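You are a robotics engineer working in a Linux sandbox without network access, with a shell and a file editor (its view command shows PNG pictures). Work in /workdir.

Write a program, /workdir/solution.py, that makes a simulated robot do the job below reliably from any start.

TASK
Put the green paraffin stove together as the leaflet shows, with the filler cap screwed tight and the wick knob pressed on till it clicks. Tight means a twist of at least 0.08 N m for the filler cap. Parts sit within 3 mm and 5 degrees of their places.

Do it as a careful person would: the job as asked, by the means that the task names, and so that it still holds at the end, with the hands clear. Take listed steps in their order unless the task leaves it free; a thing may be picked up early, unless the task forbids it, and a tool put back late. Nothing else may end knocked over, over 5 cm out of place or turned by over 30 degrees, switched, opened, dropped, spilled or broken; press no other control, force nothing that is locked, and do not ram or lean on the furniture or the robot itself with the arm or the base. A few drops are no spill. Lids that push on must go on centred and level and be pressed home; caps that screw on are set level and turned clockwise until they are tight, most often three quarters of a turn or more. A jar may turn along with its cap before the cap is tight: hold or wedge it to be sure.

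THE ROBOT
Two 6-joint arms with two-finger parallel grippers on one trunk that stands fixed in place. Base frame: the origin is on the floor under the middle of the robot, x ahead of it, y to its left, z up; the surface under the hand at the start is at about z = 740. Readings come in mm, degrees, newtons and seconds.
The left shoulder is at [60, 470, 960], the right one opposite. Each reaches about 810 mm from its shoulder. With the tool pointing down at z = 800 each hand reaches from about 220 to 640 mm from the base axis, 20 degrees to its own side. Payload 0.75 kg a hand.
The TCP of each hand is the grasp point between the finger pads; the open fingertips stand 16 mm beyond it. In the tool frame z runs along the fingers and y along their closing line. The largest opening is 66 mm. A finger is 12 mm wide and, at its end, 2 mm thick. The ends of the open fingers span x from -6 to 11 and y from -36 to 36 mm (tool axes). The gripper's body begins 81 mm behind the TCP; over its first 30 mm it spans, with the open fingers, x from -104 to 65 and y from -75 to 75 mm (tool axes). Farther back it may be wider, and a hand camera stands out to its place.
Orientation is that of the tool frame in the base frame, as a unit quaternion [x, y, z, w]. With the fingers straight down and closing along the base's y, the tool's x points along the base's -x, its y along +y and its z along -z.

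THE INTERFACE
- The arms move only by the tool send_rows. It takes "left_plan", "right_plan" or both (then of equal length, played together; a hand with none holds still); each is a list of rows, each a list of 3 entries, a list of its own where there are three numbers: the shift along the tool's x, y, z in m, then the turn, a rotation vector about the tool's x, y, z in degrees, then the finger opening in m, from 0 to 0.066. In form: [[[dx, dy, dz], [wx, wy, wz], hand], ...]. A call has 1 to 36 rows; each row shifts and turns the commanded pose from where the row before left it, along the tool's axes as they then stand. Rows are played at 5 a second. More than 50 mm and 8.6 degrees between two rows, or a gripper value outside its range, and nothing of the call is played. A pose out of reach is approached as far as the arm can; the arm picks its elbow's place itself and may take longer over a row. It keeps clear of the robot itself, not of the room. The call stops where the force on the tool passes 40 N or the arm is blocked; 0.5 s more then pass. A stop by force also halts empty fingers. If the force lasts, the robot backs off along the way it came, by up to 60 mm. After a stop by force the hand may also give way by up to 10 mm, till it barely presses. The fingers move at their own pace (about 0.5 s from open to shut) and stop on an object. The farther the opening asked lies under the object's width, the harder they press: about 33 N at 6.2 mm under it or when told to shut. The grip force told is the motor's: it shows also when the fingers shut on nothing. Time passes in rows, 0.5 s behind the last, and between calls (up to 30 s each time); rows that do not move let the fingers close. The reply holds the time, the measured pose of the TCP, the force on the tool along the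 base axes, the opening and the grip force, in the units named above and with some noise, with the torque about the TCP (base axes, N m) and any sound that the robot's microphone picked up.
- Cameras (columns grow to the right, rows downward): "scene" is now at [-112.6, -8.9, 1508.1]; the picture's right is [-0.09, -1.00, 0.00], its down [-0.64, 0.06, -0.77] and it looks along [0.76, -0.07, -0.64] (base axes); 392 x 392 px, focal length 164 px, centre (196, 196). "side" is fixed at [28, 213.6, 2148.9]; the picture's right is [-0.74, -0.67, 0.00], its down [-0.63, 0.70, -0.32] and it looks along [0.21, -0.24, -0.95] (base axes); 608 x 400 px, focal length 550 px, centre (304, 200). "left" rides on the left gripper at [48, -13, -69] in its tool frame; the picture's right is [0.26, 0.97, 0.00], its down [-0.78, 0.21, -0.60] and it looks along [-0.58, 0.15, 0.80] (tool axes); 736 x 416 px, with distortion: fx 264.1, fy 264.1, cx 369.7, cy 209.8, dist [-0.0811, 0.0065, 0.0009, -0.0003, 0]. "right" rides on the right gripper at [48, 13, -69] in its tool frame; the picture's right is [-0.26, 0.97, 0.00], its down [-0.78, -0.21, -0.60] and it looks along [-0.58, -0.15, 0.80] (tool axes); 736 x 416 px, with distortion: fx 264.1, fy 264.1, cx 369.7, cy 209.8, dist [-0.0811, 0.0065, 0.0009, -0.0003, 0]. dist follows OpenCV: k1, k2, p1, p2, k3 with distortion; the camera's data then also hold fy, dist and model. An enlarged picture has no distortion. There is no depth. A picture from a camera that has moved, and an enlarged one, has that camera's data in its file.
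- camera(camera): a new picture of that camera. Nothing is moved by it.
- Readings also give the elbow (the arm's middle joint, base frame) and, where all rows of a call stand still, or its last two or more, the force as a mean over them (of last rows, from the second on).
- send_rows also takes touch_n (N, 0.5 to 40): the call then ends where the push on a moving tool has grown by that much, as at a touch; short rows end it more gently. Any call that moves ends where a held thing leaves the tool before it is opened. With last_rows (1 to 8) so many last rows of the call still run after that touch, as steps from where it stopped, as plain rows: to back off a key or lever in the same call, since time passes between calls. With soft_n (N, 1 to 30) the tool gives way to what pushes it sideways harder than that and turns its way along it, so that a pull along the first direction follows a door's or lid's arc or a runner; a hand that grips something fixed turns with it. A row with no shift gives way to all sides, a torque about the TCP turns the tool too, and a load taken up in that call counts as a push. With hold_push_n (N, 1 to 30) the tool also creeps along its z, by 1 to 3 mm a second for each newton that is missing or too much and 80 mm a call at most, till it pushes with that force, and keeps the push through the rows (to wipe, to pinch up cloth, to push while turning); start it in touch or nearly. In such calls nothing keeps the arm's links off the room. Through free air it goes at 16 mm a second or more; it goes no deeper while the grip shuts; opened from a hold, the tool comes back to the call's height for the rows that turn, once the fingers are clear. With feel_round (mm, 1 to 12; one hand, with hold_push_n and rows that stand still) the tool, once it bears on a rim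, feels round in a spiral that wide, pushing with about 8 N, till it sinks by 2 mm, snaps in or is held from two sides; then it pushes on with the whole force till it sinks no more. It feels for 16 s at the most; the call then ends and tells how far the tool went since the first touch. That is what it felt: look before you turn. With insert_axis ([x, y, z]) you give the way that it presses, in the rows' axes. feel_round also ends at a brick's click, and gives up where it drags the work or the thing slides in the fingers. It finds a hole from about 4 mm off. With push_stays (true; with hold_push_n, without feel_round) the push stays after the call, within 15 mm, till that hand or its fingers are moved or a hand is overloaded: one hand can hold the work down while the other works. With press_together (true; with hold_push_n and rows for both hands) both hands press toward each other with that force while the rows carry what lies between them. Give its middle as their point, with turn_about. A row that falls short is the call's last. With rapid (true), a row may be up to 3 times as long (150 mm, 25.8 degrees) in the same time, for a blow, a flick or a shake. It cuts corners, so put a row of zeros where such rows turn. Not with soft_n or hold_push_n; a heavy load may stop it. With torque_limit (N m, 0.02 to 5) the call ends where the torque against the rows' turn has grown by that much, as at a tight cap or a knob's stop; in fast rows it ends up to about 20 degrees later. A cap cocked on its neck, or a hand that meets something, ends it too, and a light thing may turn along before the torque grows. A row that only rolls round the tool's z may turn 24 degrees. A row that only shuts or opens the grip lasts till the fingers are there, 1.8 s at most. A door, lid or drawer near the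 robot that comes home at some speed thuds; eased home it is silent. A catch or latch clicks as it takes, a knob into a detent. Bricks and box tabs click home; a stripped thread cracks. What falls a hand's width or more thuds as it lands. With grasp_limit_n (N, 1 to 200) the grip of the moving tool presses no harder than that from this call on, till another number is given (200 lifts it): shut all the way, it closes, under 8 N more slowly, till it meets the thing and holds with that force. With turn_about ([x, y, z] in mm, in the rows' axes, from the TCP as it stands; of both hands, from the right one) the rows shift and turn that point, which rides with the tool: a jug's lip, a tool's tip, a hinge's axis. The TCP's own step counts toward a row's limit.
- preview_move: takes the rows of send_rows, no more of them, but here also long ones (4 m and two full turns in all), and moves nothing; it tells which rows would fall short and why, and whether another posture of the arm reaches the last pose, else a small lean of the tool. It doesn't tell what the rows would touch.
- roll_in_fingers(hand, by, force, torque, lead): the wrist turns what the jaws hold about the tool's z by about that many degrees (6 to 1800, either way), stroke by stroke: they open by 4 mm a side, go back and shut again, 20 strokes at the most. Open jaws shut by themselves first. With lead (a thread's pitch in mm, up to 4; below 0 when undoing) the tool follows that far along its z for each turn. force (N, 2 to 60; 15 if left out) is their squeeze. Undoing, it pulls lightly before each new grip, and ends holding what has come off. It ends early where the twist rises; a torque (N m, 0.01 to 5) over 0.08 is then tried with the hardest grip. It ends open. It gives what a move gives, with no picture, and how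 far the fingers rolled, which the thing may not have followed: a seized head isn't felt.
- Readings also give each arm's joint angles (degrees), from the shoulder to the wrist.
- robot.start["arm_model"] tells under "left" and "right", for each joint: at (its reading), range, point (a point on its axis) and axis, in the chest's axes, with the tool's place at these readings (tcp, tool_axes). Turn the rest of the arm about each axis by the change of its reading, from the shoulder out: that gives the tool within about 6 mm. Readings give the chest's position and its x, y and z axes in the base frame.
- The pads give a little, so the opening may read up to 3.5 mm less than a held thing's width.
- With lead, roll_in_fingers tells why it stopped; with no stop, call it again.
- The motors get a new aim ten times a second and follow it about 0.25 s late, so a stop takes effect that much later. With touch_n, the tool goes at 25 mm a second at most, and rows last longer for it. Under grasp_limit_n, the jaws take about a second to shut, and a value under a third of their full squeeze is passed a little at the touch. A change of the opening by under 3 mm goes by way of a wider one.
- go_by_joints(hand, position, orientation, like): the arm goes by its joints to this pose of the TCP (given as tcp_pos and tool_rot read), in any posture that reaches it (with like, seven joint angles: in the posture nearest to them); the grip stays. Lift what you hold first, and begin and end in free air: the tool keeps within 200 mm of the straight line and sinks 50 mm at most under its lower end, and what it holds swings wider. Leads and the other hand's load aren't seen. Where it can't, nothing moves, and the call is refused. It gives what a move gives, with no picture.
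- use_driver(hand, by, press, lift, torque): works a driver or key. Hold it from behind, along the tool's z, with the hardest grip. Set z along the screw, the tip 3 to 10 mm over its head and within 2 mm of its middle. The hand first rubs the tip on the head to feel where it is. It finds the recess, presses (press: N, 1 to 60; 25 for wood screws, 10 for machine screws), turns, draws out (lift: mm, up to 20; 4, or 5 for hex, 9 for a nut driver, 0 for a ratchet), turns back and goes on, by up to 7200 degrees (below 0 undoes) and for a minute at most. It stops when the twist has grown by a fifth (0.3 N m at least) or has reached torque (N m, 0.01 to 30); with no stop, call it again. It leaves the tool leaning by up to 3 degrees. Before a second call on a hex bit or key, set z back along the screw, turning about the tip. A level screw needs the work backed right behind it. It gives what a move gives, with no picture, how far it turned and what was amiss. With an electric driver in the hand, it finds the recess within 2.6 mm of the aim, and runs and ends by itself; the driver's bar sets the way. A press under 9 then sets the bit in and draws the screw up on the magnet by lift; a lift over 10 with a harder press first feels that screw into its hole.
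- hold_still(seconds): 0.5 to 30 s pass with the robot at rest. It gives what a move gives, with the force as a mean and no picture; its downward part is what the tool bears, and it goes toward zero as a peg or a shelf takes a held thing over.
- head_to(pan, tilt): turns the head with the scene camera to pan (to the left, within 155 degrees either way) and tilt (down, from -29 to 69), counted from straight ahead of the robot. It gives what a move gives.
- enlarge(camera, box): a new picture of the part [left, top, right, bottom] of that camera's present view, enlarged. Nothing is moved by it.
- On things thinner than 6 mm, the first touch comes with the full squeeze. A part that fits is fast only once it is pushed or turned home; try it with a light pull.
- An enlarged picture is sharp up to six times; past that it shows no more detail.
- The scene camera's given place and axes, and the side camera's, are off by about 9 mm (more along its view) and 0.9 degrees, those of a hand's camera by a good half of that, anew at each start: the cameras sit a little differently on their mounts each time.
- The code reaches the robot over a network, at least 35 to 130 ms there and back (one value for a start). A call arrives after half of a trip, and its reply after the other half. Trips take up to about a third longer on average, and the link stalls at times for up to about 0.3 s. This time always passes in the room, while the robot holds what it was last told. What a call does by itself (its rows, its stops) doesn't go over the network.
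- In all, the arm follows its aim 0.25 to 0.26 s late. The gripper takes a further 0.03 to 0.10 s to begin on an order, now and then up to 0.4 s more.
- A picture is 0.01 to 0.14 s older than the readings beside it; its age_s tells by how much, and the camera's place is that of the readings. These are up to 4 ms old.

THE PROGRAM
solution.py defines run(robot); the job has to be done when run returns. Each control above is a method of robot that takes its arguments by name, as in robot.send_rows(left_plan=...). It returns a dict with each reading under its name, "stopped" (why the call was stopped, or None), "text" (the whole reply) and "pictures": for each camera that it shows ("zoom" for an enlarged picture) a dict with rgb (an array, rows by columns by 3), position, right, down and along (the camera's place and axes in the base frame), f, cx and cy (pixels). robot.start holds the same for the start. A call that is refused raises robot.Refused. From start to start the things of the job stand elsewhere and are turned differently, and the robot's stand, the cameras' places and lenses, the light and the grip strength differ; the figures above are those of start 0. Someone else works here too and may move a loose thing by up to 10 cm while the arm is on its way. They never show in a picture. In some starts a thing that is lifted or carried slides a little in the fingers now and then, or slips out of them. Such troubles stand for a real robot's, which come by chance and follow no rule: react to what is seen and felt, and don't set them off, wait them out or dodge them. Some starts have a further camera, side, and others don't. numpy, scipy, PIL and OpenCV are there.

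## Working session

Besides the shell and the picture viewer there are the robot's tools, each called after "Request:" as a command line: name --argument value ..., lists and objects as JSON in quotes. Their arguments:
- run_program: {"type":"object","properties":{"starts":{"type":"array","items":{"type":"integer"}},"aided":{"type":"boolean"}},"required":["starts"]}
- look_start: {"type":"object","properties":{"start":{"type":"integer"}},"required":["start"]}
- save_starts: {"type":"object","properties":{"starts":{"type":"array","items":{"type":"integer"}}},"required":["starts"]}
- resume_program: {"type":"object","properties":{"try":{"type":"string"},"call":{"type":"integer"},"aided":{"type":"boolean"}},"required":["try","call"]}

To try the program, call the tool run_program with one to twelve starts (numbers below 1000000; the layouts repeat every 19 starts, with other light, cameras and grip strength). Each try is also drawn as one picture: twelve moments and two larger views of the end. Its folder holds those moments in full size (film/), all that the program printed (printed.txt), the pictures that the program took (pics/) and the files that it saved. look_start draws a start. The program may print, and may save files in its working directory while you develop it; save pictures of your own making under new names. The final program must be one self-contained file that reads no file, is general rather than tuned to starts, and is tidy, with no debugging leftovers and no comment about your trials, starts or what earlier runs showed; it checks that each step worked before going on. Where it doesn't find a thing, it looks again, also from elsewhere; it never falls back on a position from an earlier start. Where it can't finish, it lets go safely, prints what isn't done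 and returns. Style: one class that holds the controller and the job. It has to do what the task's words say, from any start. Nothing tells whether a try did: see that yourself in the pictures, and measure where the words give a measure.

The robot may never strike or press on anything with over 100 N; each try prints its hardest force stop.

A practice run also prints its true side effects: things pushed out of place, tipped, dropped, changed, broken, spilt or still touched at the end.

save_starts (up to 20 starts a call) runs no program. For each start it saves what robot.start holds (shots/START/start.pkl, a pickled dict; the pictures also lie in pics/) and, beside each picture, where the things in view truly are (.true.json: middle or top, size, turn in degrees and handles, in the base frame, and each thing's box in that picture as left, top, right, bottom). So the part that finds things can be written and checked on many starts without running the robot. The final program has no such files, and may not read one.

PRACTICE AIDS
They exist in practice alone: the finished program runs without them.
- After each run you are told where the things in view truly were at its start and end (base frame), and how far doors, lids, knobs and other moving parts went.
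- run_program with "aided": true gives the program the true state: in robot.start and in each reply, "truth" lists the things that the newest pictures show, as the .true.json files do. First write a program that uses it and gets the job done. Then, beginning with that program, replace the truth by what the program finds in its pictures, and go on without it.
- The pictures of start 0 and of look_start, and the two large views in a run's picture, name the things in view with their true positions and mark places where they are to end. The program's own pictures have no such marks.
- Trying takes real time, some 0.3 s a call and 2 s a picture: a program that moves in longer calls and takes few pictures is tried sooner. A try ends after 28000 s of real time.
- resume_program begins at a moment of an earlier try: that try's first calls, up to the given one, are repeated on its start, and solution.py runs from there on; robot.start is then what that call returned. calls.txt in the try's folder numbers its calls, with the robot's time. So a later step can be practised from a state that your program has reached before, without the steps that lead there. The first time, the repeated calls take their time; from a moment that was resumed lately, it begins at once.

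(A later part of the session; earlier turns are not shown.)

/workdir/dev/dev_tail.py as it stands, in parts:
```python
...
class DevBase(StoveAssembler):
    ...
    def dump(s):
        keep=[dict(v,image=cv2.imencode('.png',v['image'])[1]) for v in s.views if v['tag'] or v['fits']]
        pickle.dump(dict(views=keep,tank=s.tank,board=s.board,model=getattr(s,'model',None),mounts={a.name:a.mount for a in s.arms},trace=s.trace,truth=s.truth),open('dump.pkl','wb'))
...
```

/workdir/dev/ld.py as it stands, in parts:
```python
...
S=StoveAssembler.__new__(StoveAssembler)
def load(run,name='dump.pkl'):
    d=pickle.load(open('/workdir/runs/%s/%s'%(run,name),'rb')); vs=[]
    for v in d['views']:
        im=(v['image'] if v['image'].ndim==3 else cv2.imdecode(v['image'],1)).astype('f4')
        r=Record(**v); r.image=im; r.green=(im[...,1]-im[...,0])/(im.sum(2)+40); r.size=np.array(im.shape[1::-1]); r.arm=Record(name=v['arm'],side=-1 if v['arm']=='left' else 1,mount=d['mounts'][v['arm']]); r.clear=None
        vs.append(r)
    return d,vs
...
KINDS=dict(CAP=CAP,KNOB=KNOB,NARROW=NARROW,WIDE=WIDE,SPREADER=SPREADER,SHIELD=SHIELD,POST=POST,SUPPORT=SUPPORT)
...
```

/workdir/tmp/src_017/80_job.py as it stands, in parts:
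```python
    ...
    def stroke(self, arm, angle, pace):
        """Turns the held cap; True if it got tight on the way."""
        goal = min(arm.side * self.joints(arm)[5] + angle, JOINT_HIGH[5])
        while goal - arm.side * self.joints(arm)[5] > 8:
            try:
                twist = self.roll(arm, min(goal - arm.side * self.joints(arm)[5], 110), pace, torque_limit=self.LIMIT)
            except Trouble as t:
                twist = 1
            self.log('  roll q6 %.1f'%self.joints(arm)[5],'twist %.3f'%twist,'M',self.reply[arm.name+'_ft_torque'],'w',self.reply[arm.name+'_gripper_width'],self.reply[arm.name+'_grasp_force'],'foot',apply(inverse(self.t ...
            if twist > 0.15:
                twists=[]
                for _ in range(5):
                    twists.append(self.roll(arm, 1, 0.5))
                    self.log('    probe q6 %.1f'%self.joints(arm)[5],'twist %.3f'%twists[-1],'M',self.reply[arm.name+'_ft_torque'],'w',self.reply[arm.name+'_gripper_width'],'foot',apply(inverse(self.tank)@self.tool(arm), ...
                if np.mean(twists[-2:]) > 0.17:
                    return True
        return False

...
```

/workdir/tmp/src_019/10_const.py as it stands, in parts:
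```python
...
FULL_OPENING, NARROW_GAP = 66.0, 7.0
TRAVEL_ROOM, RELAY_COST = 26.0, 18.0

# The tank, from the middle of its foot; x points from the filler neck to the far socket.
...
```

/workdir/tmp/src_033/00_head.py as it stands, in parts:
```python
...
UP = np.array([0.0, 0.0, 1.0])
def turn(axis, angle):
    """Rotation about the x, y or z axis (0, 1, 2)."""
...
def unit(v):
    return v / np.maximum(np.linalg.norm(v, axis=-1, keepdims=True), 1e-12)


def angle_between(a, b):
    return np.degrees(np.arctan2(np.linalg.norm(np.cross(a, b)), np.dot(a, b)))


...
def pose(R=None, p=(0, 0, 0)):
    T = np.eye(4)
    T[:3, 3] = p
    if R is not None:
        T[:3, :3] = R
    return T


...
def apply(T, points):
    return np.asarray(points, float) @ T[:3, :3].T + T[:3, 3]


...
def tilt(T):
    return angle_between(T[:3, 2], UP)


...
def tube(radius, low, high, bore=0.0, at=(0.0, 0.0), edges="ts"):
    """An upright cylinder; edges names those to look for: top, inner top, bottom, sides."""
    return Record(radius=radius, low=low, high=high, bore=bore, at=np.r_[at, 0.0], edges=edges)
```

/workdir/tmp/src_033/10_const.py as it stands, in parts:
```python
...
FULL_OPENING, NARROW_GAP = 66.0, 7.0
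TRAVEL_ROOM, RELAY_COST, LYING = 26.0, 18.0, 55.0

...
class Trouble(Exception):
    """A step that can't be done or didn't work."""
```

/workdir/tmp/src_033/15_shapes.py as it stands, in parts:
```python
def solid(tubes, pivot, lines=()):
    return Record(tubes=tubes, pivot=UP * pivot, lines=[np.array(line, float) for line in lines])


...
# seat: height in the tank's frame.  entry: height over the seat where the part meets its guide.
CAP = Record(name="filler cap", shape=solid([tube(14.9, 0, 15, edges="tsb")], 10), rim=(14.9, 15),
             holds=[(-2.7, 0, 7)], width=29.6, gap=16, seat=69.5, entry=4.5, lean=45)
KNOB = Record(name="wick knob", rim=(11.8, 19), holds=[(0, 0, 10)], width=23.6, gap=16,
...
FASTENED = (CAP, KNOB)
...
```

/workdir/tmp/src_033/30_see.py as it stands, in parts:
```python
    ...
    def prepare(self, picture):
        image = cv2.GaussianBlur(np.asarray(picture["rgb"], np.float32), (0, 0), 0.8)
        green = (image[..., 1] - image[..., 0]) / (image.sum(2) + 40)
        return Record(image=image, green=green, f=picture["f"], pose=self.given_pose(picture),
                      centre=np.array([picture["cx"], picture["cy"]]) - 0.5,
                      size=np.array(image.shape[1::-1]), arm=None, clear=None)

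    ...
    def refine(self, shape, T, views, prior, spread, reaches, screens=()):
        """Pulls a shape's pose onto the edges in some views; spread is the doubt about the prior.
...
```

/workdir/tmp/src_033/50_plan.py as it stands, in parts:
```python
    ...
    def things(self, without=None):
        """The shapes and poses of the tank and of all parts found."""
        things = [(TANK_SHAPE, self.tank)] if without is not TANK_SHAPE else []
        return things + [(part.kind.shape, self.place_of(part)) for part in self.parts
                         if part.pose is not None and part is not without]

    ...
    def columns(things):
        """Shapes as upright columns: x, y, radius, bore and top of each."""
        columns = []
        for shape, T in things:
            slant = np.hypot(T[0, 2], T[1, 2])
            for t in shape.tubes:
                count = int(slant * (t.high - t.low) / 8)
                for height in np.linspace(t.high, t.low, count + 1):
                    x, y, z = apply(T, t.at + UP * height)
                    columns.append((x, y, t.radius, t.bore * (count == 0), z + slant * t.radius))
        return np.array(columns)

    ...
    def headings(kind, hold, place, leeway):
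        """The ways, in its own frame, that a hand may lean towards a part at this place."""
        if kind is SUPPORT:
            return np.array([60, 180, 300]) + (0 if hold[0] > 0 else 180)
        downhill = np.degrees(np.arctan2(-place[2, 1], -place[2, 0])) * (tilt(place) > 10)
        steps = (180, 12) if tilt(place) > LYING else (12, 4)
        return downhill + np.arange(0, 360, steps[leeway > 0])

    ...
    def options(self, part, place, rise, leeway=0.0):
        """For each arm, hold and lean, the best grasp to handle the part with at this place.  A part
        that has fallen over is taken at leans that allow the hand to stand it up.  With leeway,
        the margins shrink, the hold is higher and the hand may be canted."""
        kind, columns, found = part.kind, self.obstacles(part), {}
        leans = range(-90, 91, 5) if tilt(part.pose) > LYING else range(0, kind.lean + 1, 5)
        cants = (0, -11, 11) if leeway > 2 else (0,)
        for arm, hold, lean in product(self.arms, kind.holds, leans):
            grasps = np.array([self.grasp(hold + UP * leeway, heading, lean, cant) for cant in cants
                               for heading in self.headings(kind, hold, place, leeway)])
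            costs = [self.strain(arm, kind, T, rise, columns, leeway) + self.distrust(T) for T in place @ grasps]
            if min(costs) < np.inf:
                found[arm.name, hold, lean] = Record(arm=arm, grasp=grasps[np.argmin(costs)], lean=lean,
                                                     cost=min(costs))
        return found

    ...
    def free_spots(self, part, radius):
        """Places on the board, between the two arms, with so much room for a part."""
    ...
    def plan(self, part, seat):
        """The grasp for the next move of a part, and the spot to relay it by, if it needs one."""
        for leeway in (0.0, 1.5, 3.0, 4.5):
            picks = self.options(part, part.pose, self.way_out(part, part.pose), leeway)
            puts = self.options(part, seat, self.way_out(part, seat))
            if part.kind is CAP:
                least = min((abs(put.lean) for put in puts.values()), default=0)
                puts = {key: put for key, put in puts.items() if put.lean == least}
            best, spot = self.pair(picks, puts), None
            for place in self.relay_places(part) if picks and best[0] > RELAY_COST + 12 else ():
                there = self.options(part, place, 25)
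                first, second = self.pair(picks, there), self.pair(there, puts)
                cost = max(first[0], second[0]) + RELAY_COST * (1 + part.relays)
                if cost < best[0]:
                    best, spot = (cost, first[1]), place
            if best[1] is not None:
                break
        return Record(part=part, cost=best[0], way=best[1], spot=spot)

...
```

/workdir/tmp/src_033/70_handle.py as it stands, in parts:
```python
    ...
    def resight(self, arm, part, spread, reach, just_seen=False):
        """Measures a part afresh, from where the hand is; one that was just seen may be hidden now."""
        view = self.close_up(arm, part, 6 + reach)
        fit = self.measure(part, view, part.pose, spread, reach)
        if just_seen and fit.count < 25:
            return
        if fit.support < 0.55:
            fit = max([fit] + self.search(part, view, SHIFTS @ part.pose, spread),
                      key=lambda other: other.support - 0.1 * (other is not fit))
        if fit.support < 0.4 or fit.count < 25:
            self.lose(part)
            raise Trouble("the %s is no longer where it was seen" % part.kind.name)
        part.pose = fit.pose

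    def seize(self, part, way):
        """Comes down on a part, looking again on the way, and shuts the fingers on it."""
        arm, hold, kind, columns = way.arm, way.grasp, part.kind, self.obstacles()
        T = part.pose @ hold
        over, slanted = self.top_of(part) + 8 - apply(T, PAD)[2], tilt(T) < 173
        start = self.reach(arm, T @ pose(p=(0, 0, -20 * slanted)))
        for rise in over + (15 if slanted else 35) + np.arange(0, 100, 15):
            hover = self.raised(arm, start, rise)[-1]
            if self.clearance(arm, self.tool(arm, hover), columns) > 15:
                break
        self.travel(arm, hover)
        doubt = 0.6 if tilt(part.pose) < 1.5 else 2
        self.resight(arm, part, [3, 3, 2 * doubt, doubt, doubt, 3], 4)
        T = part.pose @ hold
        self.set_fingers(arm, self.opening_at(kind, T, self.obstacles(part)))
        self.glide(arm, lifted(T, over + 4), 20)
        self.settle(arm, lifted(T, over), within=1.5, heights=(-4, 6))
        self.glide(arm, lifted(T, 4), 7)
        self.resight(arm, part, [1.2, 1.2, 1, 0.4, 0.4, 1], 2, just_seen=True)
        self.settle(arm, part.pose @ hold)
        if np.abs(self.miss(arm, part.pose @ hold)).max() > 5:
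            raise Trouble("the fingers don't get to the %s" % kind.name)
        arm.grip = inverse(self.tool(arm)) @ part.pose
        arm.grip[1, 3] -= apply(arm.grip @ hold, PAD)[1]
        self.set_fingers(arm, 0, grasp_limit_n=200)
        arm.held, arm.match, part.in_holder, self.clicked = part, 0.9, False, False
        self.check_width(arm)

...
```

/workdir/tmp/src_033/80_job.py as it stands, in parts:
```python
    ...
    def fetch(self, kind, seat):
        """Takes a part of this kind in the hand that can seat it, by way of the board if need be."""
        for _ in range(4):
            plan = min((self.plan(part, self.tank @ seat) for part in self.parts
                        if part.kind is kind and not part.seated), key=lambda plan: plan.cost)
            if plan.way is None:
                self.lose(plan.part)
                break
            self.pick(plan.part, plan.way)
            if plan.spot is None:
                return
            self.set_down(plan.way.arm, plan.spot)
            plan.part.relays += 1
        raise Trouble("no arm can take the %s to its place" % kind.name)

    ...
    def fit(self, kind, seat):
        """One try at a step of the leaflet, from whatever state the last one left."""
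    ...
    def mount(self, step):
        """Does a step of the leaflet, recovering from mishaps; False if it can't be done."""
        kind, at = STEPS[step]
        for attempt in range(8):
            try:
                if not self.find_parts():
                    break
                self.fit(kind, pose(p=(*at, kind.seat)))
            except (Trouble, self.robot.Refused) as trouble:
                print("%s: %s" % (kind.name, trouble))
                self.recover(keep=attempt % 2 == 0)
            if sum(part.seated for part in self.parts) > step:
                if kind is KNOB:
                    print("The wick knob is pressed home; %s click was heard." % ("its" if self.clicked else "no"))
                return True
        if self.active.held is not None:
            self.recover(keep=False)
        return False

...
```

```bash
cd /workdir && python3 - <<'E'
def sub(f,a,b):
    s=open(f).read(); assert s.count(a)==1,(f,a,s.count(a)); open(f,'w').write(s.replace(a,b))
sub('src/15_shapes.py','''CAP = Record(name="filler cap", shape=solid([tube(14.9, 0, 15, edges="tsb")], 10), rim=(14.9, 15),
             holds=[(-2.7, 0, 7)], width=29.6, gap=16, seat=69.5, entry=4.5, lean=45)''',
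'''CAP = Record(name="filler cap", rim=(14.9, 15), holds=[(-2.7, 0, 7)], width=29.6, gap=16,
             shape=solid([tube(14.9, 0, 15, edges="tsb"), tube(11.9, 0, 12, edges="b")], 10),
             seat=69.5, entry=4.5, lean=45)''')
sub('src/10_const.py','TRAVEL_ROOM, RELAY_COST, LYING = 26.0, 18.0, 55.0','TRAVEL_ROOM, RELAY_COST = 26.0, 18.0\nLYING, UPSIDE_DOWN = 55.0, 125.0')
sub('src/50_plan.py','''                for height in np.linspace(t.high, t.low, count + 1):''','''                for height in np.linspace(*sorted((t.high, t.low), reverse=bool(T[2, 2] > 0)), count + 1):''')
sub('src/50_plan.py','steps = (180, 12) if tilt(place) > LYING else (12, 4)','steps = (180, 12) if LYING < tilt(place) < UPSIDE_DOWN else (12, 4)')
sub('src/50_plan.py','''        leans = range(-90, 91, 5) if tilt(part.pose) > LYING else range(0, kind.lean + 1, 5)
''','''        span = 175 if tilt(part.pose) > UPSIDE_DOWN else 90
        leans = range(-span, span + 1, 5) if tilt(part.pose) > LYING else range(0, kind.lean + 1, 5)
''')
sub('src/50_plan.py','''        """The grasp for the next move of a part, and the spot to relay it by, if it needs one."""
''','''        """The grasp for the next move of a part, and the spot to relay it by, if it needs one.
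        A part that is upside down is first to be laid on its side, and from there stood on the board."""
        upside_down = tilt(part.pose) > UPSIDE_DOWN
        if upside_down:
            seat = next(iter(self.free_spots(part, part.kind.rim[0])), seat)
''')
sub('src/50_plan.py','''            if part.kind is CAP:
''','''            if part.kind is CAP and not upside_down:
''')
sub('src/70_handle.py','''        if just_seen and fit.count < 25:
            return
''','''        if just_seen and fit.count < 25:
            return view
''')
sub('src/70_handle.py','''        part.pose = fit.pose

    def seize(''','''        part.pose = fit.pose
        return view

    def check_ends(self, part, view):
        """Checks, by the bore at one of its ends, that the cap or the knob lies the way round it is thought to."""
        other = part.pose @ pose(turn(1, 180), UP * part.kind.rim[1])
        slant = angle_between(part.pose[:3, 2], view.pose[:3, 3] - part.pose[:3, 3])
        T = other if slant < 90 else part.pose
        bore = self.refine(solid(part.kind.shape.tubes[1:], 0), T, [view], T, [0.5] * 6, (1, 0.6), self.things(part))
        if abs(slant - 90) > 20 and bore.count > 15 and (bore.support > 0.5) == (slant < 90):
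            part.pose = other
            raise Trouble("the %s lies the other way round" % part.kind.name)

    def seize(''')
sub('src/70_handle.py','''        self.resight(arm, part, [3, 3, 2 * doubt, doubt, doubt, 3], 4)
''','''        view = self.resight(arm, part, [3, 3, 2 * doubt, doubt, doubt, 3], 4)
        if kind in FASTENED:
            self.check_ends(part, view)
''')
sub('src/80_job.py','''        for _ in range(4):
            plan =''','''        for _ in range(5):
            plan =''')
sub('src/80_job.py','for attempt in range(8):','for attempt in range(10):')
E
cat > tmp/k3.py <<'E'
exec(open('/workdir/dev/ld.py').read())
import json,os
from PIL import Image
def ev(kind,P,view,screens=()):
    other=P@pose(turn(1,180),UP*kind.rim[1]); slant=angle_between(P[:3,2],view.pose[:3,3]-P[:3,3]); T=other if slant<90 else P
    b=S.refine(solid(kind.shape.tubes[1:],0),T,[view],T,[0.5]*6,(1,0.6),screens); return b.support,b.count,slant
res={'CAP':[],'KNOB':[]}
for run in sorted(glob.glob('/workdir/runs/02[2368]_*/dump.pkl')+glob.glob('/workdir/runs/03*/dump.pkl')):
    r=run.split('/')[3]; d,vs=load(r)
    for v in vs:
        for f in v.fits:
            if f['name'] in res and not isinstance(f['spread'],str) and f['spread'][0]==3:
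                res[f['name']].append((*ev(KINDS[f['name']],f['pose'],v),r,v.n))
for k,x in res.items():
    print(k,len(x),np.percentile([a[0] for a in x],[50,90,100])); print([(round(a[0],2),a[1],round(a[2]),a[3],a[4]) for a in sorted(x)[-4:]])
for n in (100,108,132,140,148,150,165):
    j=json.load(open('/workdir/runs/033_start410/pics/%03d_zoom.json'%n)); j['rgb']=np.array(Image.open('/workdir/runs/033_start410/pics/%03d_zoom.png'%n).convert('RGB'))
    v=S.prepare(j); best=None
    for dist in np.arange(60,190,6):
        c=apply(v.pose,unit(np.r_[(v.size/2-v.centre)/v.f,1])*dist); T=pose(p=c-UP*8)
        f=S.refine(CAP.shape,T,[v],T,[5,5,5,3,3,3],(6,4,3,2,1.3,0.8,0.5))
        if best is None or f.support>best.support: best=f
    print(n,round(best.support,2),ev(CAP,best.pose,v))
E
python3 tmp/k3.py
```

```text
CAP 70 [0.   0.03 0.07]
[(np.float32(0.04), 38, 32, '022_start43', 76), (np.float32(0.04), 38, 17, '026_start204', 78), (np.float32(0.05), 38, 19, '026_start205', 114), (np.float32(0.07), 38, 20, '023_start22', 105)]
KNOB 57 [0.   0.02 0.08]
[(np.float32(0.03), 26, 21, '023_start62', 240), (np.float32(0.03), 26, 37, '026_start204', 220), (np.float32(0.04), 26, 21, '023_start30', 176), (np.float32(0.08), 26, 26, '022_start51', 286)]
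100 0.81 (np.float32(0.022063516), 38, np.float64(17.896848351917974))
108 0.8 (np.float32(0.011031571), 38, np.float64(28.49654713953029))
132 0.72 (np.float32(0.54621094), 38, np.float64(18.534590784538487))
140 0.71 (np.float32(0.7870995), 38, np.float64(26.905473808957364))
148 0.64 (np.float32(0.6848049), 38, np.float64(27.85346045189514))
150 0.64 (np.float32(0.7434618), 38, np.float64(27.393635523712437))
165 0.65 (np.float32(0.7246417), 38, np.float64(28.56281815240186))
```

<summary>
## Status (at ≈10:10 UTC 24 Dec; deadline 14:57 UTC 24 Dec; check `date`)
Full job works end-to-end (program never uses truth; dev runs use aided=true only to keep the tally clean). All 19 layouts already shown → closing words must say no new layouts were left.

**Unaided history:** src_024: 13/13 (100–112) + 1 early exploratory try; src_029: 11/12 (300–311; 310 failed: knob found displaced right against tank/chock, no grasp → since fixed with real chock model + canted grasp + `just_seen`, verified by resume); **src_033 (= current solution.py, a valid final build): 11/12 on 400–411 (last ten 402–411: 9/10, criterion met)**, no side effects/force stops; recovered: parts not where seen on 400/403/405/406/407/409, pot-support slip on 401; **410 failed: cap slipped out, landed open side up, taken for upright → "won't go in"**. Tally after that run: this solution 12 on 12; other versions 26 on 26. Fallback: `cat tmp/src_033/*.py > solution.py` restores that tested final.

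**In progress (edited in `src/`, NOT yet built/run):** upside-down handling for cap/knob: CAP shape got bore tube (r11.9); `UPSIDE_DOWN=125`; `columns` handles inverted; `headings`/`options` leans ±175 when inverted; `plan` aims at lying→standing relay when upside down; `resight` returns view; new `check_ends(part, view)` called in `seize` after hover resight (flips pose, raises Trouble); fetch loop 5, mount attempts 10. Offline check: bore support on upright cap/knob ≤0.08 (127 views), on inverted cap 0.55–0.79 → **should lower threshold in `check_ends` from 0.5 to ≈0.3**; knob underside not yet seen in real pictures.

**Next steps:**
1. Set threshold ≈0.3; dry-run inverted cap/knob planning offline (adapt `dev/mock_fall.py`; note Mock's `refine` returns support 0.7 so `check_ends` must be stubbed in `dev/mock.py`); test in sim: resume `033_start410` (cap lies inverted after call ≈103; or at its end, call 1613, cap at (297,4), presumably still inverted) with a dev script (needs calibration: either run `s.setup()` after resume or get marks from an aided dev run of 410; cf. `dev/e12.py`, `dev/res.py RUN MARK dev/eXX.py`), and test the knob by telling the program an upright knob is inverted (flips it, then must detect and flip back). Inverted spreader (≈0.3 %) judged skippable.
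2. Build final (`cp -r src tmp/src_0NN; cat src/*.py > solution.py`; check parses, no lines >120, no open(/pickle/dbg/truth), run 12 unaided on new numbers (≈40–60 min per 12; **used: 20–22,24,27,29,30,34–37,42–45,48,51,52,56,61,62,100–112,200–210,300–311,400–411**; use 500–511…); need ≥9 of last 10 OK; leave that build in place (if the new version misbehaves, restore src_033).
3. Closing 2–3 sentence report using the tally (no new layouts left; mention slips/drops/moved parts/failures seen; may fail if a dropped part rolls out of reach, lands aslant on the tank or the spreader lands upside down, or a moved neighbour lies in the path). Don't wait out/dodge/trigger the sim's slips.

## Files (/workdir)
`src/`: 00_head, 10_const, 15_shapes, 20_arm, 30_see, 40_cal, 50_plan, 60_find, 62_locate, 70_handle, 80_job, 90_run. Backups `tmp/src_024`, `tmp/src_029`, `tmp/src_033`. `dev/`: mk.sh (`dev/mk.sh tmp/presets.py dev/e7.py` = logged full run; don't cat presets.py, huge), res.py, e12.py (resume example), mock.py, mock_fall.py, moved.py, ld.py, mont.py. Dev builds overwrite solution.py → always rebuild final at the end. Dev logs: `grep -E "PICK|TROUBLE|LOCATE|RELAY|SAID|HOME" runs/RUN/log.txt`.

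```bash
cd /workdir; ls; ls src dev tmp | head -120; wc -l src/*.py; diff -r src tmp/src_033
```

```text
dev
pics
runs
shots
solution.py
src
start0
tmp
dev:
base.py
cal1.py
cal2.py
chk_fall.py
chk_find.py
chk_posts.py
chk_slide.py
dev_tail.py
e1.py
e10.py
e11.py
e12.py
e2.py
e3.py
e4.py
e5.py
e6.py
e7.py
e8.py
e9.py
f1.py
f2.py
fitlib.py
fr1.py
kin.py
ld.py
lg.sh
m1.py
m2.py
m3.py
mk.sh
mock.py
mock_fall.py
mont.py
moved.py
mv.py
plot.py
pre.py
res.py
st.py
t1.py
tank1.py
tank2.py
tank3.py
tankfit.py

src:
00_head.py
10_const.py
15_shapes.py
20_arm.py
30_see.py
40_cal.py
50_plan.py
60_find.py
62_locate.py
70_handle.py
80_job.py
90_run.py

tmp:
62_old.py
a.png
b.png
b.py
c.png
c1.py
c2.py
c3.py
cal1.pkl
final.py
final_029.py
k1.py
k2.py
k3.py
l1.py
l2.py
m1.pkl
m1.txt
m2.txt
m6.py
moved.pkl
o1.txt
o2.txt
presets.py
sl.py
src_017
src_018
src_019
src_021
src_022
src_023
src_024
src_029
src_033
state.py
t.py
t1.pkl
t2.pkl
t3.pkl
u.py
v1.py
v2.py
v3.py
  102 src/00_head.py
   32 src/10_const.py
   88 src/15_shapes.py
  213 src/20_arm.py
  175 src/30_see.py
  135 src/40_cal.py
  243 src/50_plan.py
   62 src/60_find.py
  189 src/62_locate.py
  260 src/70_handle.py
  191 src/80_job.py
    4 src/90_run.py
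 1694 total
diff -r src/10_const.py tmp/src_033/10_const.py
13,14c13
< TRAVEL_ROOM, RELAY_COST = 26.0, 18.0
< LYING, UPSIDE_DOWN = 55.0, 125.0
---
> TRAVEL_ROOM, RELAY_COST, LYING = 26.0, 18.0, 55.0
diff -r src/15_shapes.py tmp/src_033/15_shapes.py
13,15c13,14
< CAP = Record(name="filler cap", rim=(14.9, 15), holds=[(-2.7, 0, 7)], width=29.6, gap=16,
<              shape=solid([tube(14.9, 0, 15, edges="tsb"), tube(11.9, 0, 12, edges="b")], 10),
<              seat=69.5, entry=4.5, lean=45)
---
> CAP = Record(name="filler cap", shape=solid([tube(14.9, 0, 15, edges="tsb")], 10), rim=(14.9, 15),
>              holds=[(-2.7, 0, 7)], width=29.6, gap=16, seat=69.5, entry=4.5, lean=45)
diff -r src/50_plan.py tmp/src_033/50_plan.py
28c28
<                 for height in np.linspace(*sorted((t.high, t.low), reverse=bool(T[2, 2] > 0)), count + 1):
---
>                 for height in np.linspace(t.high, t.low, count + 1):
137c137
<         steps = (180, 12) if LYING < tilt(place) < UPSIDE_DOWN else (12, 4)
---
>         steps = (180, 12) if tilt(place) > LYING else (12, 4)
171,172c171
<         span = 175 if tilt(part.pose) > UPSIDE_DOWN else 90
<         leans = range(-span, span + 1, 5) if tilt(part.pose) > LYING else range(0, kind.lean + 1, 5)
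---
>         leans = range(-90, 91, 5) if tilt(part.pose) > LYING else range(0, kind.lean + 1, 5)
208,212c207
<         """The grasp for the next move of a part, and the spot to relay it by, if it needs one.
<         A part that is upside down is first to be laid on its side, and from there stood on the board."""
<         upside_down = tilt(part.pose) > UPSIDE_DOWN
<         if upside_down:
<             seat = next(iter(self.free_spots(part, part.kind.rim[0])), seat)
---
>         """The grasp for the next move of a part, and the spot to relay it by, if it needs one."""
216c211
<             if part.kind is CAP and not upside_down:
---
>             if part.kind is CAP:
diff -r src/70_handle.py tmp/src_033/70_handle.py
18c18
<             return view
---
>             return
26,36d25
<         return view
< 
<     def check_ends(self, part, view):
<         """Checks, by the bore at one of its ends, that the cap or the knob lies the way round it is thought to."""
<         other = part.pose @ pose(turn(1, 180), UP * part.kind.rim[1])
<         slant = angle_between(part.pose[:3, 2], view.pose[:3, 3] - part.pose[:3, 3])
<         T = other if slant < 90 else part.pose
<         bore = self.refine(solid(part.kind.shape.tubes[1:], 0), T, [view], T, [0.5] * 6, (1, 0.6), self.things(part))
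<         if abs(slant - 90) > 20 and bore.count > 15 and (bore.support > 0.5) == (slant < 90):
<             part.pose = other
<             raise Trouble("the %s lies the other way round" % part.kind.name)
50,52c39
<         view = self.resight(arm, part, [3, 3, 2 * doubt, doubt, doubt, 3], 4)
<         if kind in FASTENED:
<             self.check_ends(part, view)
---
>         self.resight(arm, part, [3, 3, 2 * doubt, doubt, doubt, 3], 4)
diff -r src/80_job.py tmp/src_033/80_job.py
78c78
<         for _ in range(5):
---
>         for _ in range(4):
152c152
<         for attempt in range(10):
---
>         for attempt in range(8):
```

```bash
cd /workdir; cat src/00_head.py src/10_const.py src/15_shapes.py src/20_arm.py
```

```text
"""Assembles the paraffin wick stove in the order of its leaflet.

Lengths are in mm and angles in degrees; poses are 4 x 4 matrices in the base frame.
The arms first calibrate themselves on the tank.  Each part is then found with a hand
camera, measured again in the fingers, lowered onto its seat and looked at once more.
"""
from itertools import product
from types import SimpleNamespace as Record

import cv2
import numpy as np

UP = np.array([0.0, 0.0, 1.0])


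def turn(axis, angle):
    """Rotation about the x, y or z axis (0, 1, 2)."""
    c, s = np.cos(np.radians(angle)), np.sin(np.radians(angle))
    i, j = (axis + 1) % 3, (axis + 2) % 3
    R = np.eye(3)
    R[i, i], R[j, j], R[j, i], R[i, j] = c, c, s, -s
    return R


def from_rotvec(w):
    return cv2.Rodrigues(np.radians(np.array(w, float)))[0]


def to_rotvec(R):
    w = np.array([R[2, 1] - R[1, 2], R[0, 2] - R[2, 0], R[1, 0] - R[0, 1]]) / 2
    sine = np.linalg.norm(w)
    return np.degrees(w * np.arctan2(sine, (np.trace(R) - 1) / 2) / max(sine, 1e-12))


def from_quaternion(q):
    v, w = np.array(q[:3], float), q[3]
    return from_rotvec(unit(v) * 2 * np.degrees(np.arctan2(np.linalg.norm(v), w)))


def unit(v):
    return v / np.maximum(np.linalg.norm(v, axis=-1, keepdims=True), 1e-12)


def angle_between(a, b):
    return np.degrees(np.arctan2(np.linalg.norm(np.cross(a, b)), np.dot(a, b)))


def swing(a, b):
    """The smallest rotation that takes direction a to direction b."""
    return from_rotvec(unit(np.cross(a, b)) * angle_between(a, b))


def pose(R=None, p=(0, 0, 0)):
    T = np.eye(4)
    T[:3, 3] = p
    if R is not None:
        T[:3, :3] = R
    return T


def inverse(T):
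    return pose(T[:3, :3].T, -T[:3, :3].T @ T[:3, 3])


def apply(T, points):
    return np.asarray(points, float) @ T[:3, :3].T + T[:3, 3]


def nudge(d):
    """Pose from a shift and a rotation vector."""
    return pose(from_rotvec(d[3:]), d[:3])


def difference(A, B):
    """The nudge that takes A to B, in A's axes."""
    D = inverse(A) @ B
    return np.r_[D[:3, 3], to_rotvec(D[:3, :3])]


def lifted(T, height):
    return pose(p=UP * height) @ T


def tilt(T):
    return angle_between(T[:3, 2], UP)


def tipped(heading, angle, point, along):
    """Pose of a part tipped towards a heading, with a point this far along its axis."""
    return pose(turn(2, heading) @ turn(1, angle), point) @ pose(p=-UP * along)


def ring(count, phase=0.0):
    a = np.radians(phase) + np.arange(count) * 2 * np.pi / count
    return np.c_[np.cos(a), np.sin(a), np.zeros(count)]


def tube(radius, low, high, bore=0.0, at=(0.0, 0.0), edges="ts"):
    """An upright cylinder; edges names those to look for: top, inner top, bottom, sides."""
    return Record(radius=radius, low=low, high=high, bore=bore, at=np.r_[at, 0.0], edges=edges)


# The arm: link lengths, usable joint ranges, and the joints' stiffness in N m per degree.
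SHOULDER, UPPER_ARM, FOREARM, WRIST = (60.0, 470.0, 960.0), (59.55, 0.0, 300.0), 300.0, 200.0
TOOL_AXES = np.array([[0.0, 0, 1], [0, 1, 0], [-1, 0, 0]])
TOOL_DOWN = np.diag([-1.0, 1, -1])
JOINT_LOW = np.array([-60.0, -70, 24, -110, 16, -168])
JOINT_HIGH = np.array([110.0, 66, 150, 110, 112, 168])
JOINT_STIFFNESS = np.radians([43.0, 265, 227, 10, 37, 10.4])
GREATEST_LAG = np.array([9.0, 9, 9, 20, 15, 20])
PARKED = np.array([5.0, -25, 105, 0, 95, 5])
EASY_ELBOW = 48.0
LEDGE, LEDGE_ROOM = (165.0, 800.0), 28.0
FULL_OPENING, NARROW_GAP = 66.0, 7.0
TRAVEL_ROOM, RELAY_COST = 26.0, 18.0
LYING, UPSIDE_DOWN = 55.0, 125.0

# The tank, from the middle of its foot; x points from the filler neck to the far socket.
NECK, SPINDLE = (-81.6, 1.3), (41.5, -71.9)
SOCKET_CIRCLE = 72.0
SOCKETS = [tuple(SOCKET_CIRCLE * e[:2]) for e in ring(3)]
TANK = [tube(104.0, 0, 54, edges="t"), tube(96.0, 54, 60, edges=""),
        tube(52.0, 60, 66, edges="t"), tube(45.0, 66, 74, edges="t"),
        tube(25.5, 74, 81, 22.5, edges="ti"),
        tube(11.5, 60, 74, 9.1, NECK, "ti"),
        tube(8.1, 60, 66, 0, SPINDLE, "t"), tube(3.0, 66, 80, 0, SPINDLE, "")]
TANK += [tube(10.5, 60, 88, 7.3, at, "ti") for at in SOCKETS]
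BOARD, BOARD_THICKNESS, DECK = np.array([[-150.0, 190.0], [-360.0, 360.0]]), 12.0, 60.0
SEARCHED = np.array([215.0, 440.0])
FIELDS = [(-40, -315, 80)] + [(x, y, 25) for y in (-285, -95, 95, 285) for x in (-65, 105)]


class Trouble(Exception):
    """A step that can't be done or didn't work."""


def solid(tubes, pivot, lines=()):
    return Record(tubes=tubes, pivot=UP * pivot, lines=[np.array(line, float) for line in lines])


TANK_SHAPE = solid(TANK, 70)
FINS = [turn(2, angle) for angle in (60, 180, 300)]

# The kinds of parts, from the middle of their undersides.  rim: radius and height of the circle
# to find them by.  holds: where the fingertips go.  width: what lies between the fingers.
# seat: height in the tank's frame.  entry: height over the seat where the part meets its guide.
CAP = Record(name="filler cap", rim=(14.9, 15), holds=[(-2.7, 0, 7)], width=29.6, gap=16,
             shape=solid([tube(14.9, 0, 15, edges="tsb"), tube(11.9, 0, 12, edges="b")], 10),
             seat=69.5, entry=4.5, lean=45)
KNOB = Record(name="wick knob", rim=(11.8, 19), holds=[(0, 0, 10)], width=23.6, gap=16,
              shape=solid([tube(11.8, 0, 19, edges="tsb"), tube(3.3, 0, 14, edges="b")], 12),
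              seat=66.4, entry=14.6, lean=45)
NARROW = Record(name="narrow sleeve", shape=solid([tube(21.05, 0, 78, 18.7, edges="tisb")], 60),
                rim=(21.05, 78), holds=[(0, 0, 66)], width=42, gap=16, seat=74, entry=7, lean=45)
WIDE = Record(name="wide sleeve", shape=solid([tube(29.8, 0, 74, 27.7, edges="tisb")], 60),
              rim=(29.8, 74), holds=[(0, 0, 63)], width=59.6, gap=6.4, seat=74, entry=7, lean=45)
SPREADER = Record(name="flame spreader", rim=(24.5, 11), holds=[(0, 0, 18)], width=14.1, gap=16,
                  shape=solid([tube(17, 0, 8, edges=""), tube(24.5, 8, 11, edges="t"),
                               tube(7.05, 11, 23), tube(4.9, 23, 25, edges="t")], 15),
                  seat=144, entry=8, lean=45)
SHIELD = Record(name="heat shield", shape=solid([tube(48.2, 0, 78, 46.5, edges="tisb")], 65),
                rim=(48.2, 78), holds=[(0, 47.2, 69), (0, -47.2, 69)], width=2.2, gap=16,
                seat=66, entry=8, lean=45)
POST = Record(name="post", rim=(6, 100), holds=[(0, 0, 88)], width=12, gap=16, seat=60, entry=28,
              shape=solid([tube(6, 0, 100, edges="tsb"), tube(3.55, 100, 105.5, edges="s"),
                           tube(1.1, 105.5, 113, edges="t")], 88), lean=50)
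SUPPORT = Record(name="pot support", rim=(88, 2.6), holds=[(40, 0, 12), (-40, 0, 12)], width=6, gap=16,
                 shape=solid([tube(88, 0, 2.6, 39.2, edges="ti")]
                             + [tube(4.3, 0, 2.6, at=at, edges="t") for at in SOCKETS]
                             + [tube(2.9, 2.6, 22.7, at=r * R[:2, 0], edges="")
                                for R in FINS for r in range(36, 81, 4)], 10,
                             [(R @ [35, y, 23], R @ [80, y, 23]) for R in FINS for y in (-3, 3)]),
                 seat=160, entry=13, lean=45)
STEPS = [(CAP, NECK), (KNOB, SPINDLE)] + [(kind, (0, 0)) for kind in (NARROW, WIDE, SPREADER, SHIELD)]
STEPS += [(POST, at) for at in SOCKETS] + [(SUPPORT, (0, 0))]
FASTENED = (CAP, KNOB)
MARKINGS = {NARROW.name: ("dots", 60), WIDE.name: ("dots", 56), POST.name: ("steel", 107)}
CAP_HOME, CAP_TWIST, CAP_GRIP, ROLL_FRICTION = 63.3, 0.08, 22.0, 0.045
CHOCKS = solid([tube(7.5, 0, 20, at=(turn(2, angle) @ [112, y, 0])[:2])
                for angle in range(45, 360, 90) for y in (-9, 0, 9)], 0)
HOLDER = solid([tube(19, 0, 22)], 0)

# The hand, in the tool's axes.  A finger is a wedge, given as half spaces (normal, offset)
# from its inner face; PAD is the point of the fingertips that bears on a part.
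FINGERTIP, PAD = 16.7, np.array([3.0, 0.0, 14.5])
SLIDES = np.array([pose(p=PAD) @ pose(turn(1, tilt), (x, 0, z)) @ pose(p=-PAD) for tilt in (0, -7, 7)
                   for x, z in ((0, 1.5), (0, 5), (0, 9), (0, -2.5), (3.5, 0), (-3.5, 0), (3.5, 5), (-3.5, 5))])
SHIFTS = np.array([pose(p=shift) for shift in np.r_[2 * ring(6), 4 * ring(10), 6 * ring(12)]])
FINGER_FACES = np.array([[0, 0, 1, 17.2], [0, -1, -0.1, -1.3], [0, 1, 0.43, 9.9], [0, 1, 0, 25.0],
                         [1, 0, 0.2, 12.3], [-1, 0, 0.36, 8.1], [0, 0, -1, 72.0]])


def finger_point(across, outward, back, side=1, opening=0.0):
    """A point on a finger, this far back from its tip; across and outward run from 0 to 1."""
    x = (1 - across) * (-1.5 - 0.36 * back) + across * (8.37 + 0.2 * back)
    y = (1 - outward) * 0.1 * back + outward * min(2.13 + 0.43 * back, 24)
    return np.array([x, side * (opening / 2 + y), FINGERTIP - back])


def finger_shape(opening):
    """The edges of the fingers that their own camera sees."""
    ends = [((0.15, 0, 0), (0.85, 0, 0)), ((0, 0, 1), (0, 0, 26)), ((1, 1, 1), (1, 1, 26))]
    return solid([], FINGERTIP, [[finger_point(*end, side, opening) for end in line]
                                 for line in ends for side in (-1, 1)])


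def block(x, y, z, step=1000.0):
    """Points on the faces of a box."""
    axes = [np.linspace(a, b, int((b - a) / step) + 2) for a, b in (x, y, z)]
    grid = np.stack(np.meshgrid(*axes), -1).reshape(-1, 3)
    return grid[np.any((grid == grid.min(0)) | (grid == grid.max(0)), axis=1)]


FINGER_POINTS = np.array([finger_point(across, outward, back, side) for side in (-1, 1)
                          for back in (0, 5, 10, 16, 23, 31, 40, 50, 62, 75)
                          for across in np.linspace(0, 1, 3 + back // 22) for outward in (0, 1)])
BODY_POINTS = np.concatenate([block((-22, 22), (-76, 76), (-102, -70), 17),
                              block((22, 63), (-26, 26), (-96, -68), 15),
                              block((-112, -40), (-26, 26), (-135, -90), 19),
                              block((-38, 34), (-32, 32), (-225, -102), 28)])


class StoveAssembler:
    def __init__(self, robot):
        self.robot = robot
        self.reply = robot.start
        self.random = np.random.default_rng(0)
        self.arms = [self.make_arm("left", -1), self.make_arm("right", 1)]
        self.tank, self.board, self.holders = None, None, []
        self.active, self.clicked, self.failed_grasps = None, False, []
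        self.parts = [Record(kind=kind, pose=None, last=None, goal=None, in_holder=kind is POST,
                             seated=False, relays=0) for kind, _ in STEPS]

    # ------------------------------------------------------------------ kinematics

    def make_arm(self, name, side):
        start = self.robot.start
        model = start["arm_model"][name]
        tool = pose(np.array(model["tool_axes"]).T, start[name + "_tcp_pos"])
        tool[:3, :3] = from_rotvec(to_rotvec(tool[:3, :3] @ TOOL_DOWN)) @ TOOL_DOWN
        mount = inverse(tool) @ self.given_pose(start["pictures"][name])
        arm = Record(name=name, side=side, opening=FULL_OPENING, lens=start["pictures"][name],
                     shoulder=np.array(SHOULDER) * [1, -side, 1], given_mount=mount, mount=mount,
                     offsets=np.zeros(6), base=np.eye(4), slack=np.full(6, 0.5), held=None, grip=None, match=0.0)
        arm.command = self.joints(arm)
        return arm

    @staticmethod
    def given_pose(picture):
        u, _, vt = np.linalg.svd(np.array([picture[k] for k in ("right", "down", "along")]).T)
        return pose(u @ vt, picture["position"])

    @staticmethod
    def forward(arm, q):
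        """Tool pose of the ideal arm."""
        R = turn(2, arm.side * q[0]) @ turn(1, q[1])
        elbow = arm.shoulder + R @ UPPER_ARM
        R = R @ turn(1, q[2] - 90)
        wrist = elbow + R[:, 0] * FOREARM
        R = R @ turn(0, arm.side * q[3]) @ turn(1, q[4]) @ turn(0, arm.side * q[5])
        return pose(R @ TOOL_AXES, wrist + R[:, 0] * WRIST)

    @staticmethod
    def backward(arm, T):
        """Joint angles of the ideal arm, elbow up; None beyond its reach."""
        w = T[:3, 3] - WRIST * T[:3, 2] - arm.shoulder
        span, upper = np.linalg.norm(w), np.linalg.norm(UPPER_ARM)
        if not 50 < span < upper + FOREARM:
            return None
        crook = np.arctan2(UPPER_ARM[0], UPPER_ARM[2])
        at_shoulder = np.arccos((upper ** 2 + span ** 2 - FOREARM ** 2) / (2 * upper * span))
        at_elbow = np.arccos((upper ** 2 + FOREARM ** 2 - span ** 2) / (2 * upper * FOREARM))
        q = np.degrees([np.arctan2(w[1], w[0]),
                        np.arctan2(np.hypot(w[0], w[1]), w[2]) - at_shoulder - crook,
                        np.pi - at_elbow + crook])
        M = (turn(2, q[0]) @ turn(1, q[1] + q[2] - 90)).T @ T[:3, :3] @ TOOL_AXES.T
        wrist = np.degrees([np.arctan2(M[1, 0], -M[2, 0]), np.arccos(np.clip(M[0, 0], -1, 1)),
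                            np.arctan2(M[0, 1], M[0, 2])])
        return np.r_[q, wrist] * [arm.side, 1, 1, arm.side, 1, arm.side]

    def joints(self, arm):
        """The joint readings, refined by the finer reading of the tool's pose."""
        q = np.delete(np.array(self.reply[arm.name + "_joint angles"], float), 2)
        R = self.forward(arm, q)[:3, :3]
        R = R @ from_rotvec(to_rotvec(R.T @ from_quaternion(self.reply[arm.name + "_tool_rot"])) / 2)
        fine = self.backward(arm, pose(R, self.reply[arm.name + "_tcp_pos"]))
        return fine if fine is not None and np.abs(fine - q).max() < 2 else q

    def tool(self, arm, q=None):
        """Where the tool truly is at these joint readings."""
        return arm.base @ self.forward(arm, (self.joints(arm) if q is None else q) + arm.offsets)

    def solve(self, arm, T, margin=0.0):
        """Joint readings that truly put the tool at T; None if out of the usable range."""
        q = self.backward(arm, inverse(arm.base) @ T)
        if q is None:
            return None
        q = q - arm.offsets
        return q if np.all(q > JOINT_LOW + margin) and np.all(q < JOINT_HIGH - margin) else None

    # ---------------------------------------------------------------------- motion

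    def listen(self, reply):
        self.clicked |= any(sound in str(reply.get("heard")) for sound in ("snap", "click"))
        return reply

    def play(self, arm, commands, rest=1, **options):
        """Sends the arm through these joint commands."""
        poses = [self.forward(arm, q) for q in [arm.command] + list(commands)]
        steps = []
        for A, B in zip(poses, poses[1:]):
            d = difference(A, B).round(7)
            count = int(max(np.linalg.norm(d[:3]) / 48, np.linalg.norm(d[3:]) / (8.4 if d[:5].any() else 23))) + 1
            steps += [(from_rotvec(d[3:] * k / count).T @ d[:3] / count, d[3:] / count)
                      for k in range(count)]
        steps += [(np.zeros(3), np.zeros(3))] * rest
        rows = [[(shift / 1000).tolist(), w.tolist(), arm.opening / 1000] for shift, w in steps]
        for first in range(0, len(rows), 36):
            self.reply = self.listen(self.robot.send_rows(**{arm.name + "_plan": rows[first:first + 36]}, **options))
            if self.reply["stopped"]:
                reason = self.reply["stopped"]
                self.anchor(arm)
                raise Trouble("the %s arm was stopped: %s" % (arm.name, reason))
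        if len(commands):
            arm.command = commands[-1]
        if np.any(np.abs(self.joints(arm) - arm.command) > GREATEST_LAG):
            self.anchor(arm)
            raise Trouble("the %s arm is held back" % arm.name)

    def lags(self, arm, q):
        """How far each joint rests from its command after turning forward, and the width of
        the slack that friction gives it; arm.slack runs from 0 there to 1 after turning back."""
        T = self.forward(arm, q)
        lever = np.linalg.norm((T[:3, 3] - 0.4 * WRIST * T[:3, 2] - arm.shoulder)[:2])
        return (np.array([-0.08, (lever - 430) / 400, 0.2, -0.17, -0.27, -0.17]),
                np.array([0.2, 1.05 + lever / 370, 0.42, 0.34, 0.54, 0.34]))

    def follow(self, arm, path, rest=1):
        """Moves along a path of joint readings, leading each joint through its slack."""
        last = self.joints(arm)
        forward, width = self.lags(arm, last)
        drift, commands = last - arm.command - forward - arm.slack * width, []
        for q in path:
            arm.slack = arm.slack + np.clip(np.abs(q - last) / 0.2, 0, 1) * ((q < last) - arm.slack)
            forward, width = self.lags(arm, q)
            drift, last = 0.85 * drift, q
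            commands.append(q - forward - arm.slack * width - drift)
        self.play(arm, commands, rest)

    def sweep(self, arm, corners, pace=30.0):
        """Path that runs straight in joint space from corner to corner."""
        path = []
        for a, b in zip(corners, corners[1:]):
            d = difference(self.forward(arm, a), self.forward(arm, b))
            count = int(max(np.linalg.norm(d[:3]), 4.5 * np.linalg.norm(d[3:]),
                            4.5 * np.abs(b - a).max()) / pace) + 1
            path += [a + (b - a) * k / count for k in range(1, count + 1)]
        return path

    def anchor(self, arm):
        """Makes the robot's commanded pose known again, by commanding it outright."""
        forward, width = self.lags(arm, self.joints(arm))
        arm.command, arm.slack = self.joints(arm) - forward - width / 2, np.full(6, 0.5)
        T = self.forward(arm, arm.command)
        w = to_rotvec(T[:3, :3] @ TOOL_DOWN)
        half = np.radians(np.linalg.norm(w)) / 2
        (x, y, z), s = unit(w) * np.sin(half), np.cos(half)
        try:
            self.reply = self.listen(self.robot.go_by_joints(
                hand=arm.name, position=T[:3, 3].tolist(), orientation=[-z, s, x, -y],
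                like=np.insert(arm.command, 2, 0.0).tolist()))
        except self.robot.Refused:
            arm.command = self.joints(arm)

    def set_fingers(self, arm, opening, **options):
        """Opens or shuts the fingers; returns the width that they came to."""
        arm.opening = float(np.clip(opening, 0, FULL_OPENING))
        self.play(arm, [], rest=3, **options)
        return self.reply[arm.name + "_gripper_width"]

    def reach(self, arm, T):
        goal = self.solve(arm, T, -6)
        if goal is None:
            raise Trouble("a pose is out of the %s arm's reach" % arm.name)
        return goal

    def jacobian(self, arm, q, point):
        """Shift of a point of the tool, and the tool's turn, for a degree of each joint."""
        T, columns = self.tool(arm, q), []
        for step in 0.01 * np.eye(6):
            B = self.tool(arm, q + step)
            columns.append(np.r_[apply(B, point) - apply(T, point), to_rotvec(B[:3, :3] @ T[:3, :3].T)])
        return np.array(columns).T / 0.01

    def turn_joints(self, arm, change, rows=1, **options):
        """Turns the joints by so much from where they are, taking up their slack first."""
        width = self.lags(arm, self.joints(arm))[1]
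        take_up = np.clip(np.abs(change) / 0.08, 0, 1) * (arm.slack - (change < 0))
        start, arm.slack = arm.command + 0.9 * take_up * width, arm.slack - take_up
        self.play(arm, [start + change * (k + 1) / rows for k in range(rows)], rest=0, **options)

    def step_to(self, arm, T, point=PAD, pace=4.0, sparing=True):
        """One step that brings a point of the tool to where it is at T.  The roll joints, which
        move by jerks, and the heavy ones, if they had to reverse, are spared small corrections."""
        q = self.joints(arm)
        wanted = self.reach(arm, T) - q
        reverses = sparing & (np.abs(arm.slack - (wanted < 0)) > 0.5)
        free = np.abs(wanted) >= np.where(reverses, [0, 0.45, 0.3, 0.5, 0, 0.6], [0, 0, 0, 0.5, 0, 0.6])
        J = self.jacobian(arm, q, point) * np.c_[[1, 1, 0.5, 0.7, 0.7, 0.3]]
        change = np.zeros(6)
        change[free] = np.linalg.lstsq(J[:, free], J @ wanted, rcond=None)[0]
        self.turn_joints(arm, change, int(np.linalg.norm(J[:3] @ change / [1, 1, 0.5]) / pace) + 1)
        stuck = (np.abs(change) > 0.06) & ((self.joints(arm) - q) * change < 0.25 * change ** 2)
        arm.slack = arm.slack + stuck * np.sign(change) * [0.1, 0.08, 0.1, 0.1, 0.1, 0.1]

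    def miss(self, arm, T, point=PAD):
        """How far a point of the tool is beside, and above, where it would be at T."""
        error = apply(self.tool(arm), point) - apply(T, point)
        return np.hypot(*error[:2]), error[2]

    def settle(self, arm, T, point=PAD, within=0.7, heights=(-1.0, 1.0)):
        """Steps on until a point of the tool is within so much of where it would be at T."""
        for _ in range(8):
            beside, above = self.miss(arm, T, point)
            if beside < within and heights[0] < above < heights[1]:
                break
            self.step_to(arm, lifted(T, np.clip(above - 0.5, 0.6 * heights[0], 0.5 * heights[1])), point)

    def glide(self, arm, T, stride=12.0, point=PAD):
        """Goes straight to T in short steps, each correcting the one before."""
        A = self.tool(arm)
        w, shift = to_rotvec(T[:3, :3] @ A[:3, :3].T), T[:3, 3] - A[:3, 3]
        count = int(max(np.linalg.norm(shift), 2 * np.linalg.norm(w)) / stride) + 1
        for s in np.arange(1, count + 1) / count:
            self.step_to(arm, pose(from_rotvec(w * s) @ A[:3, :3], A[:3, 3] + shift * s), point, stride / 2.5)
```

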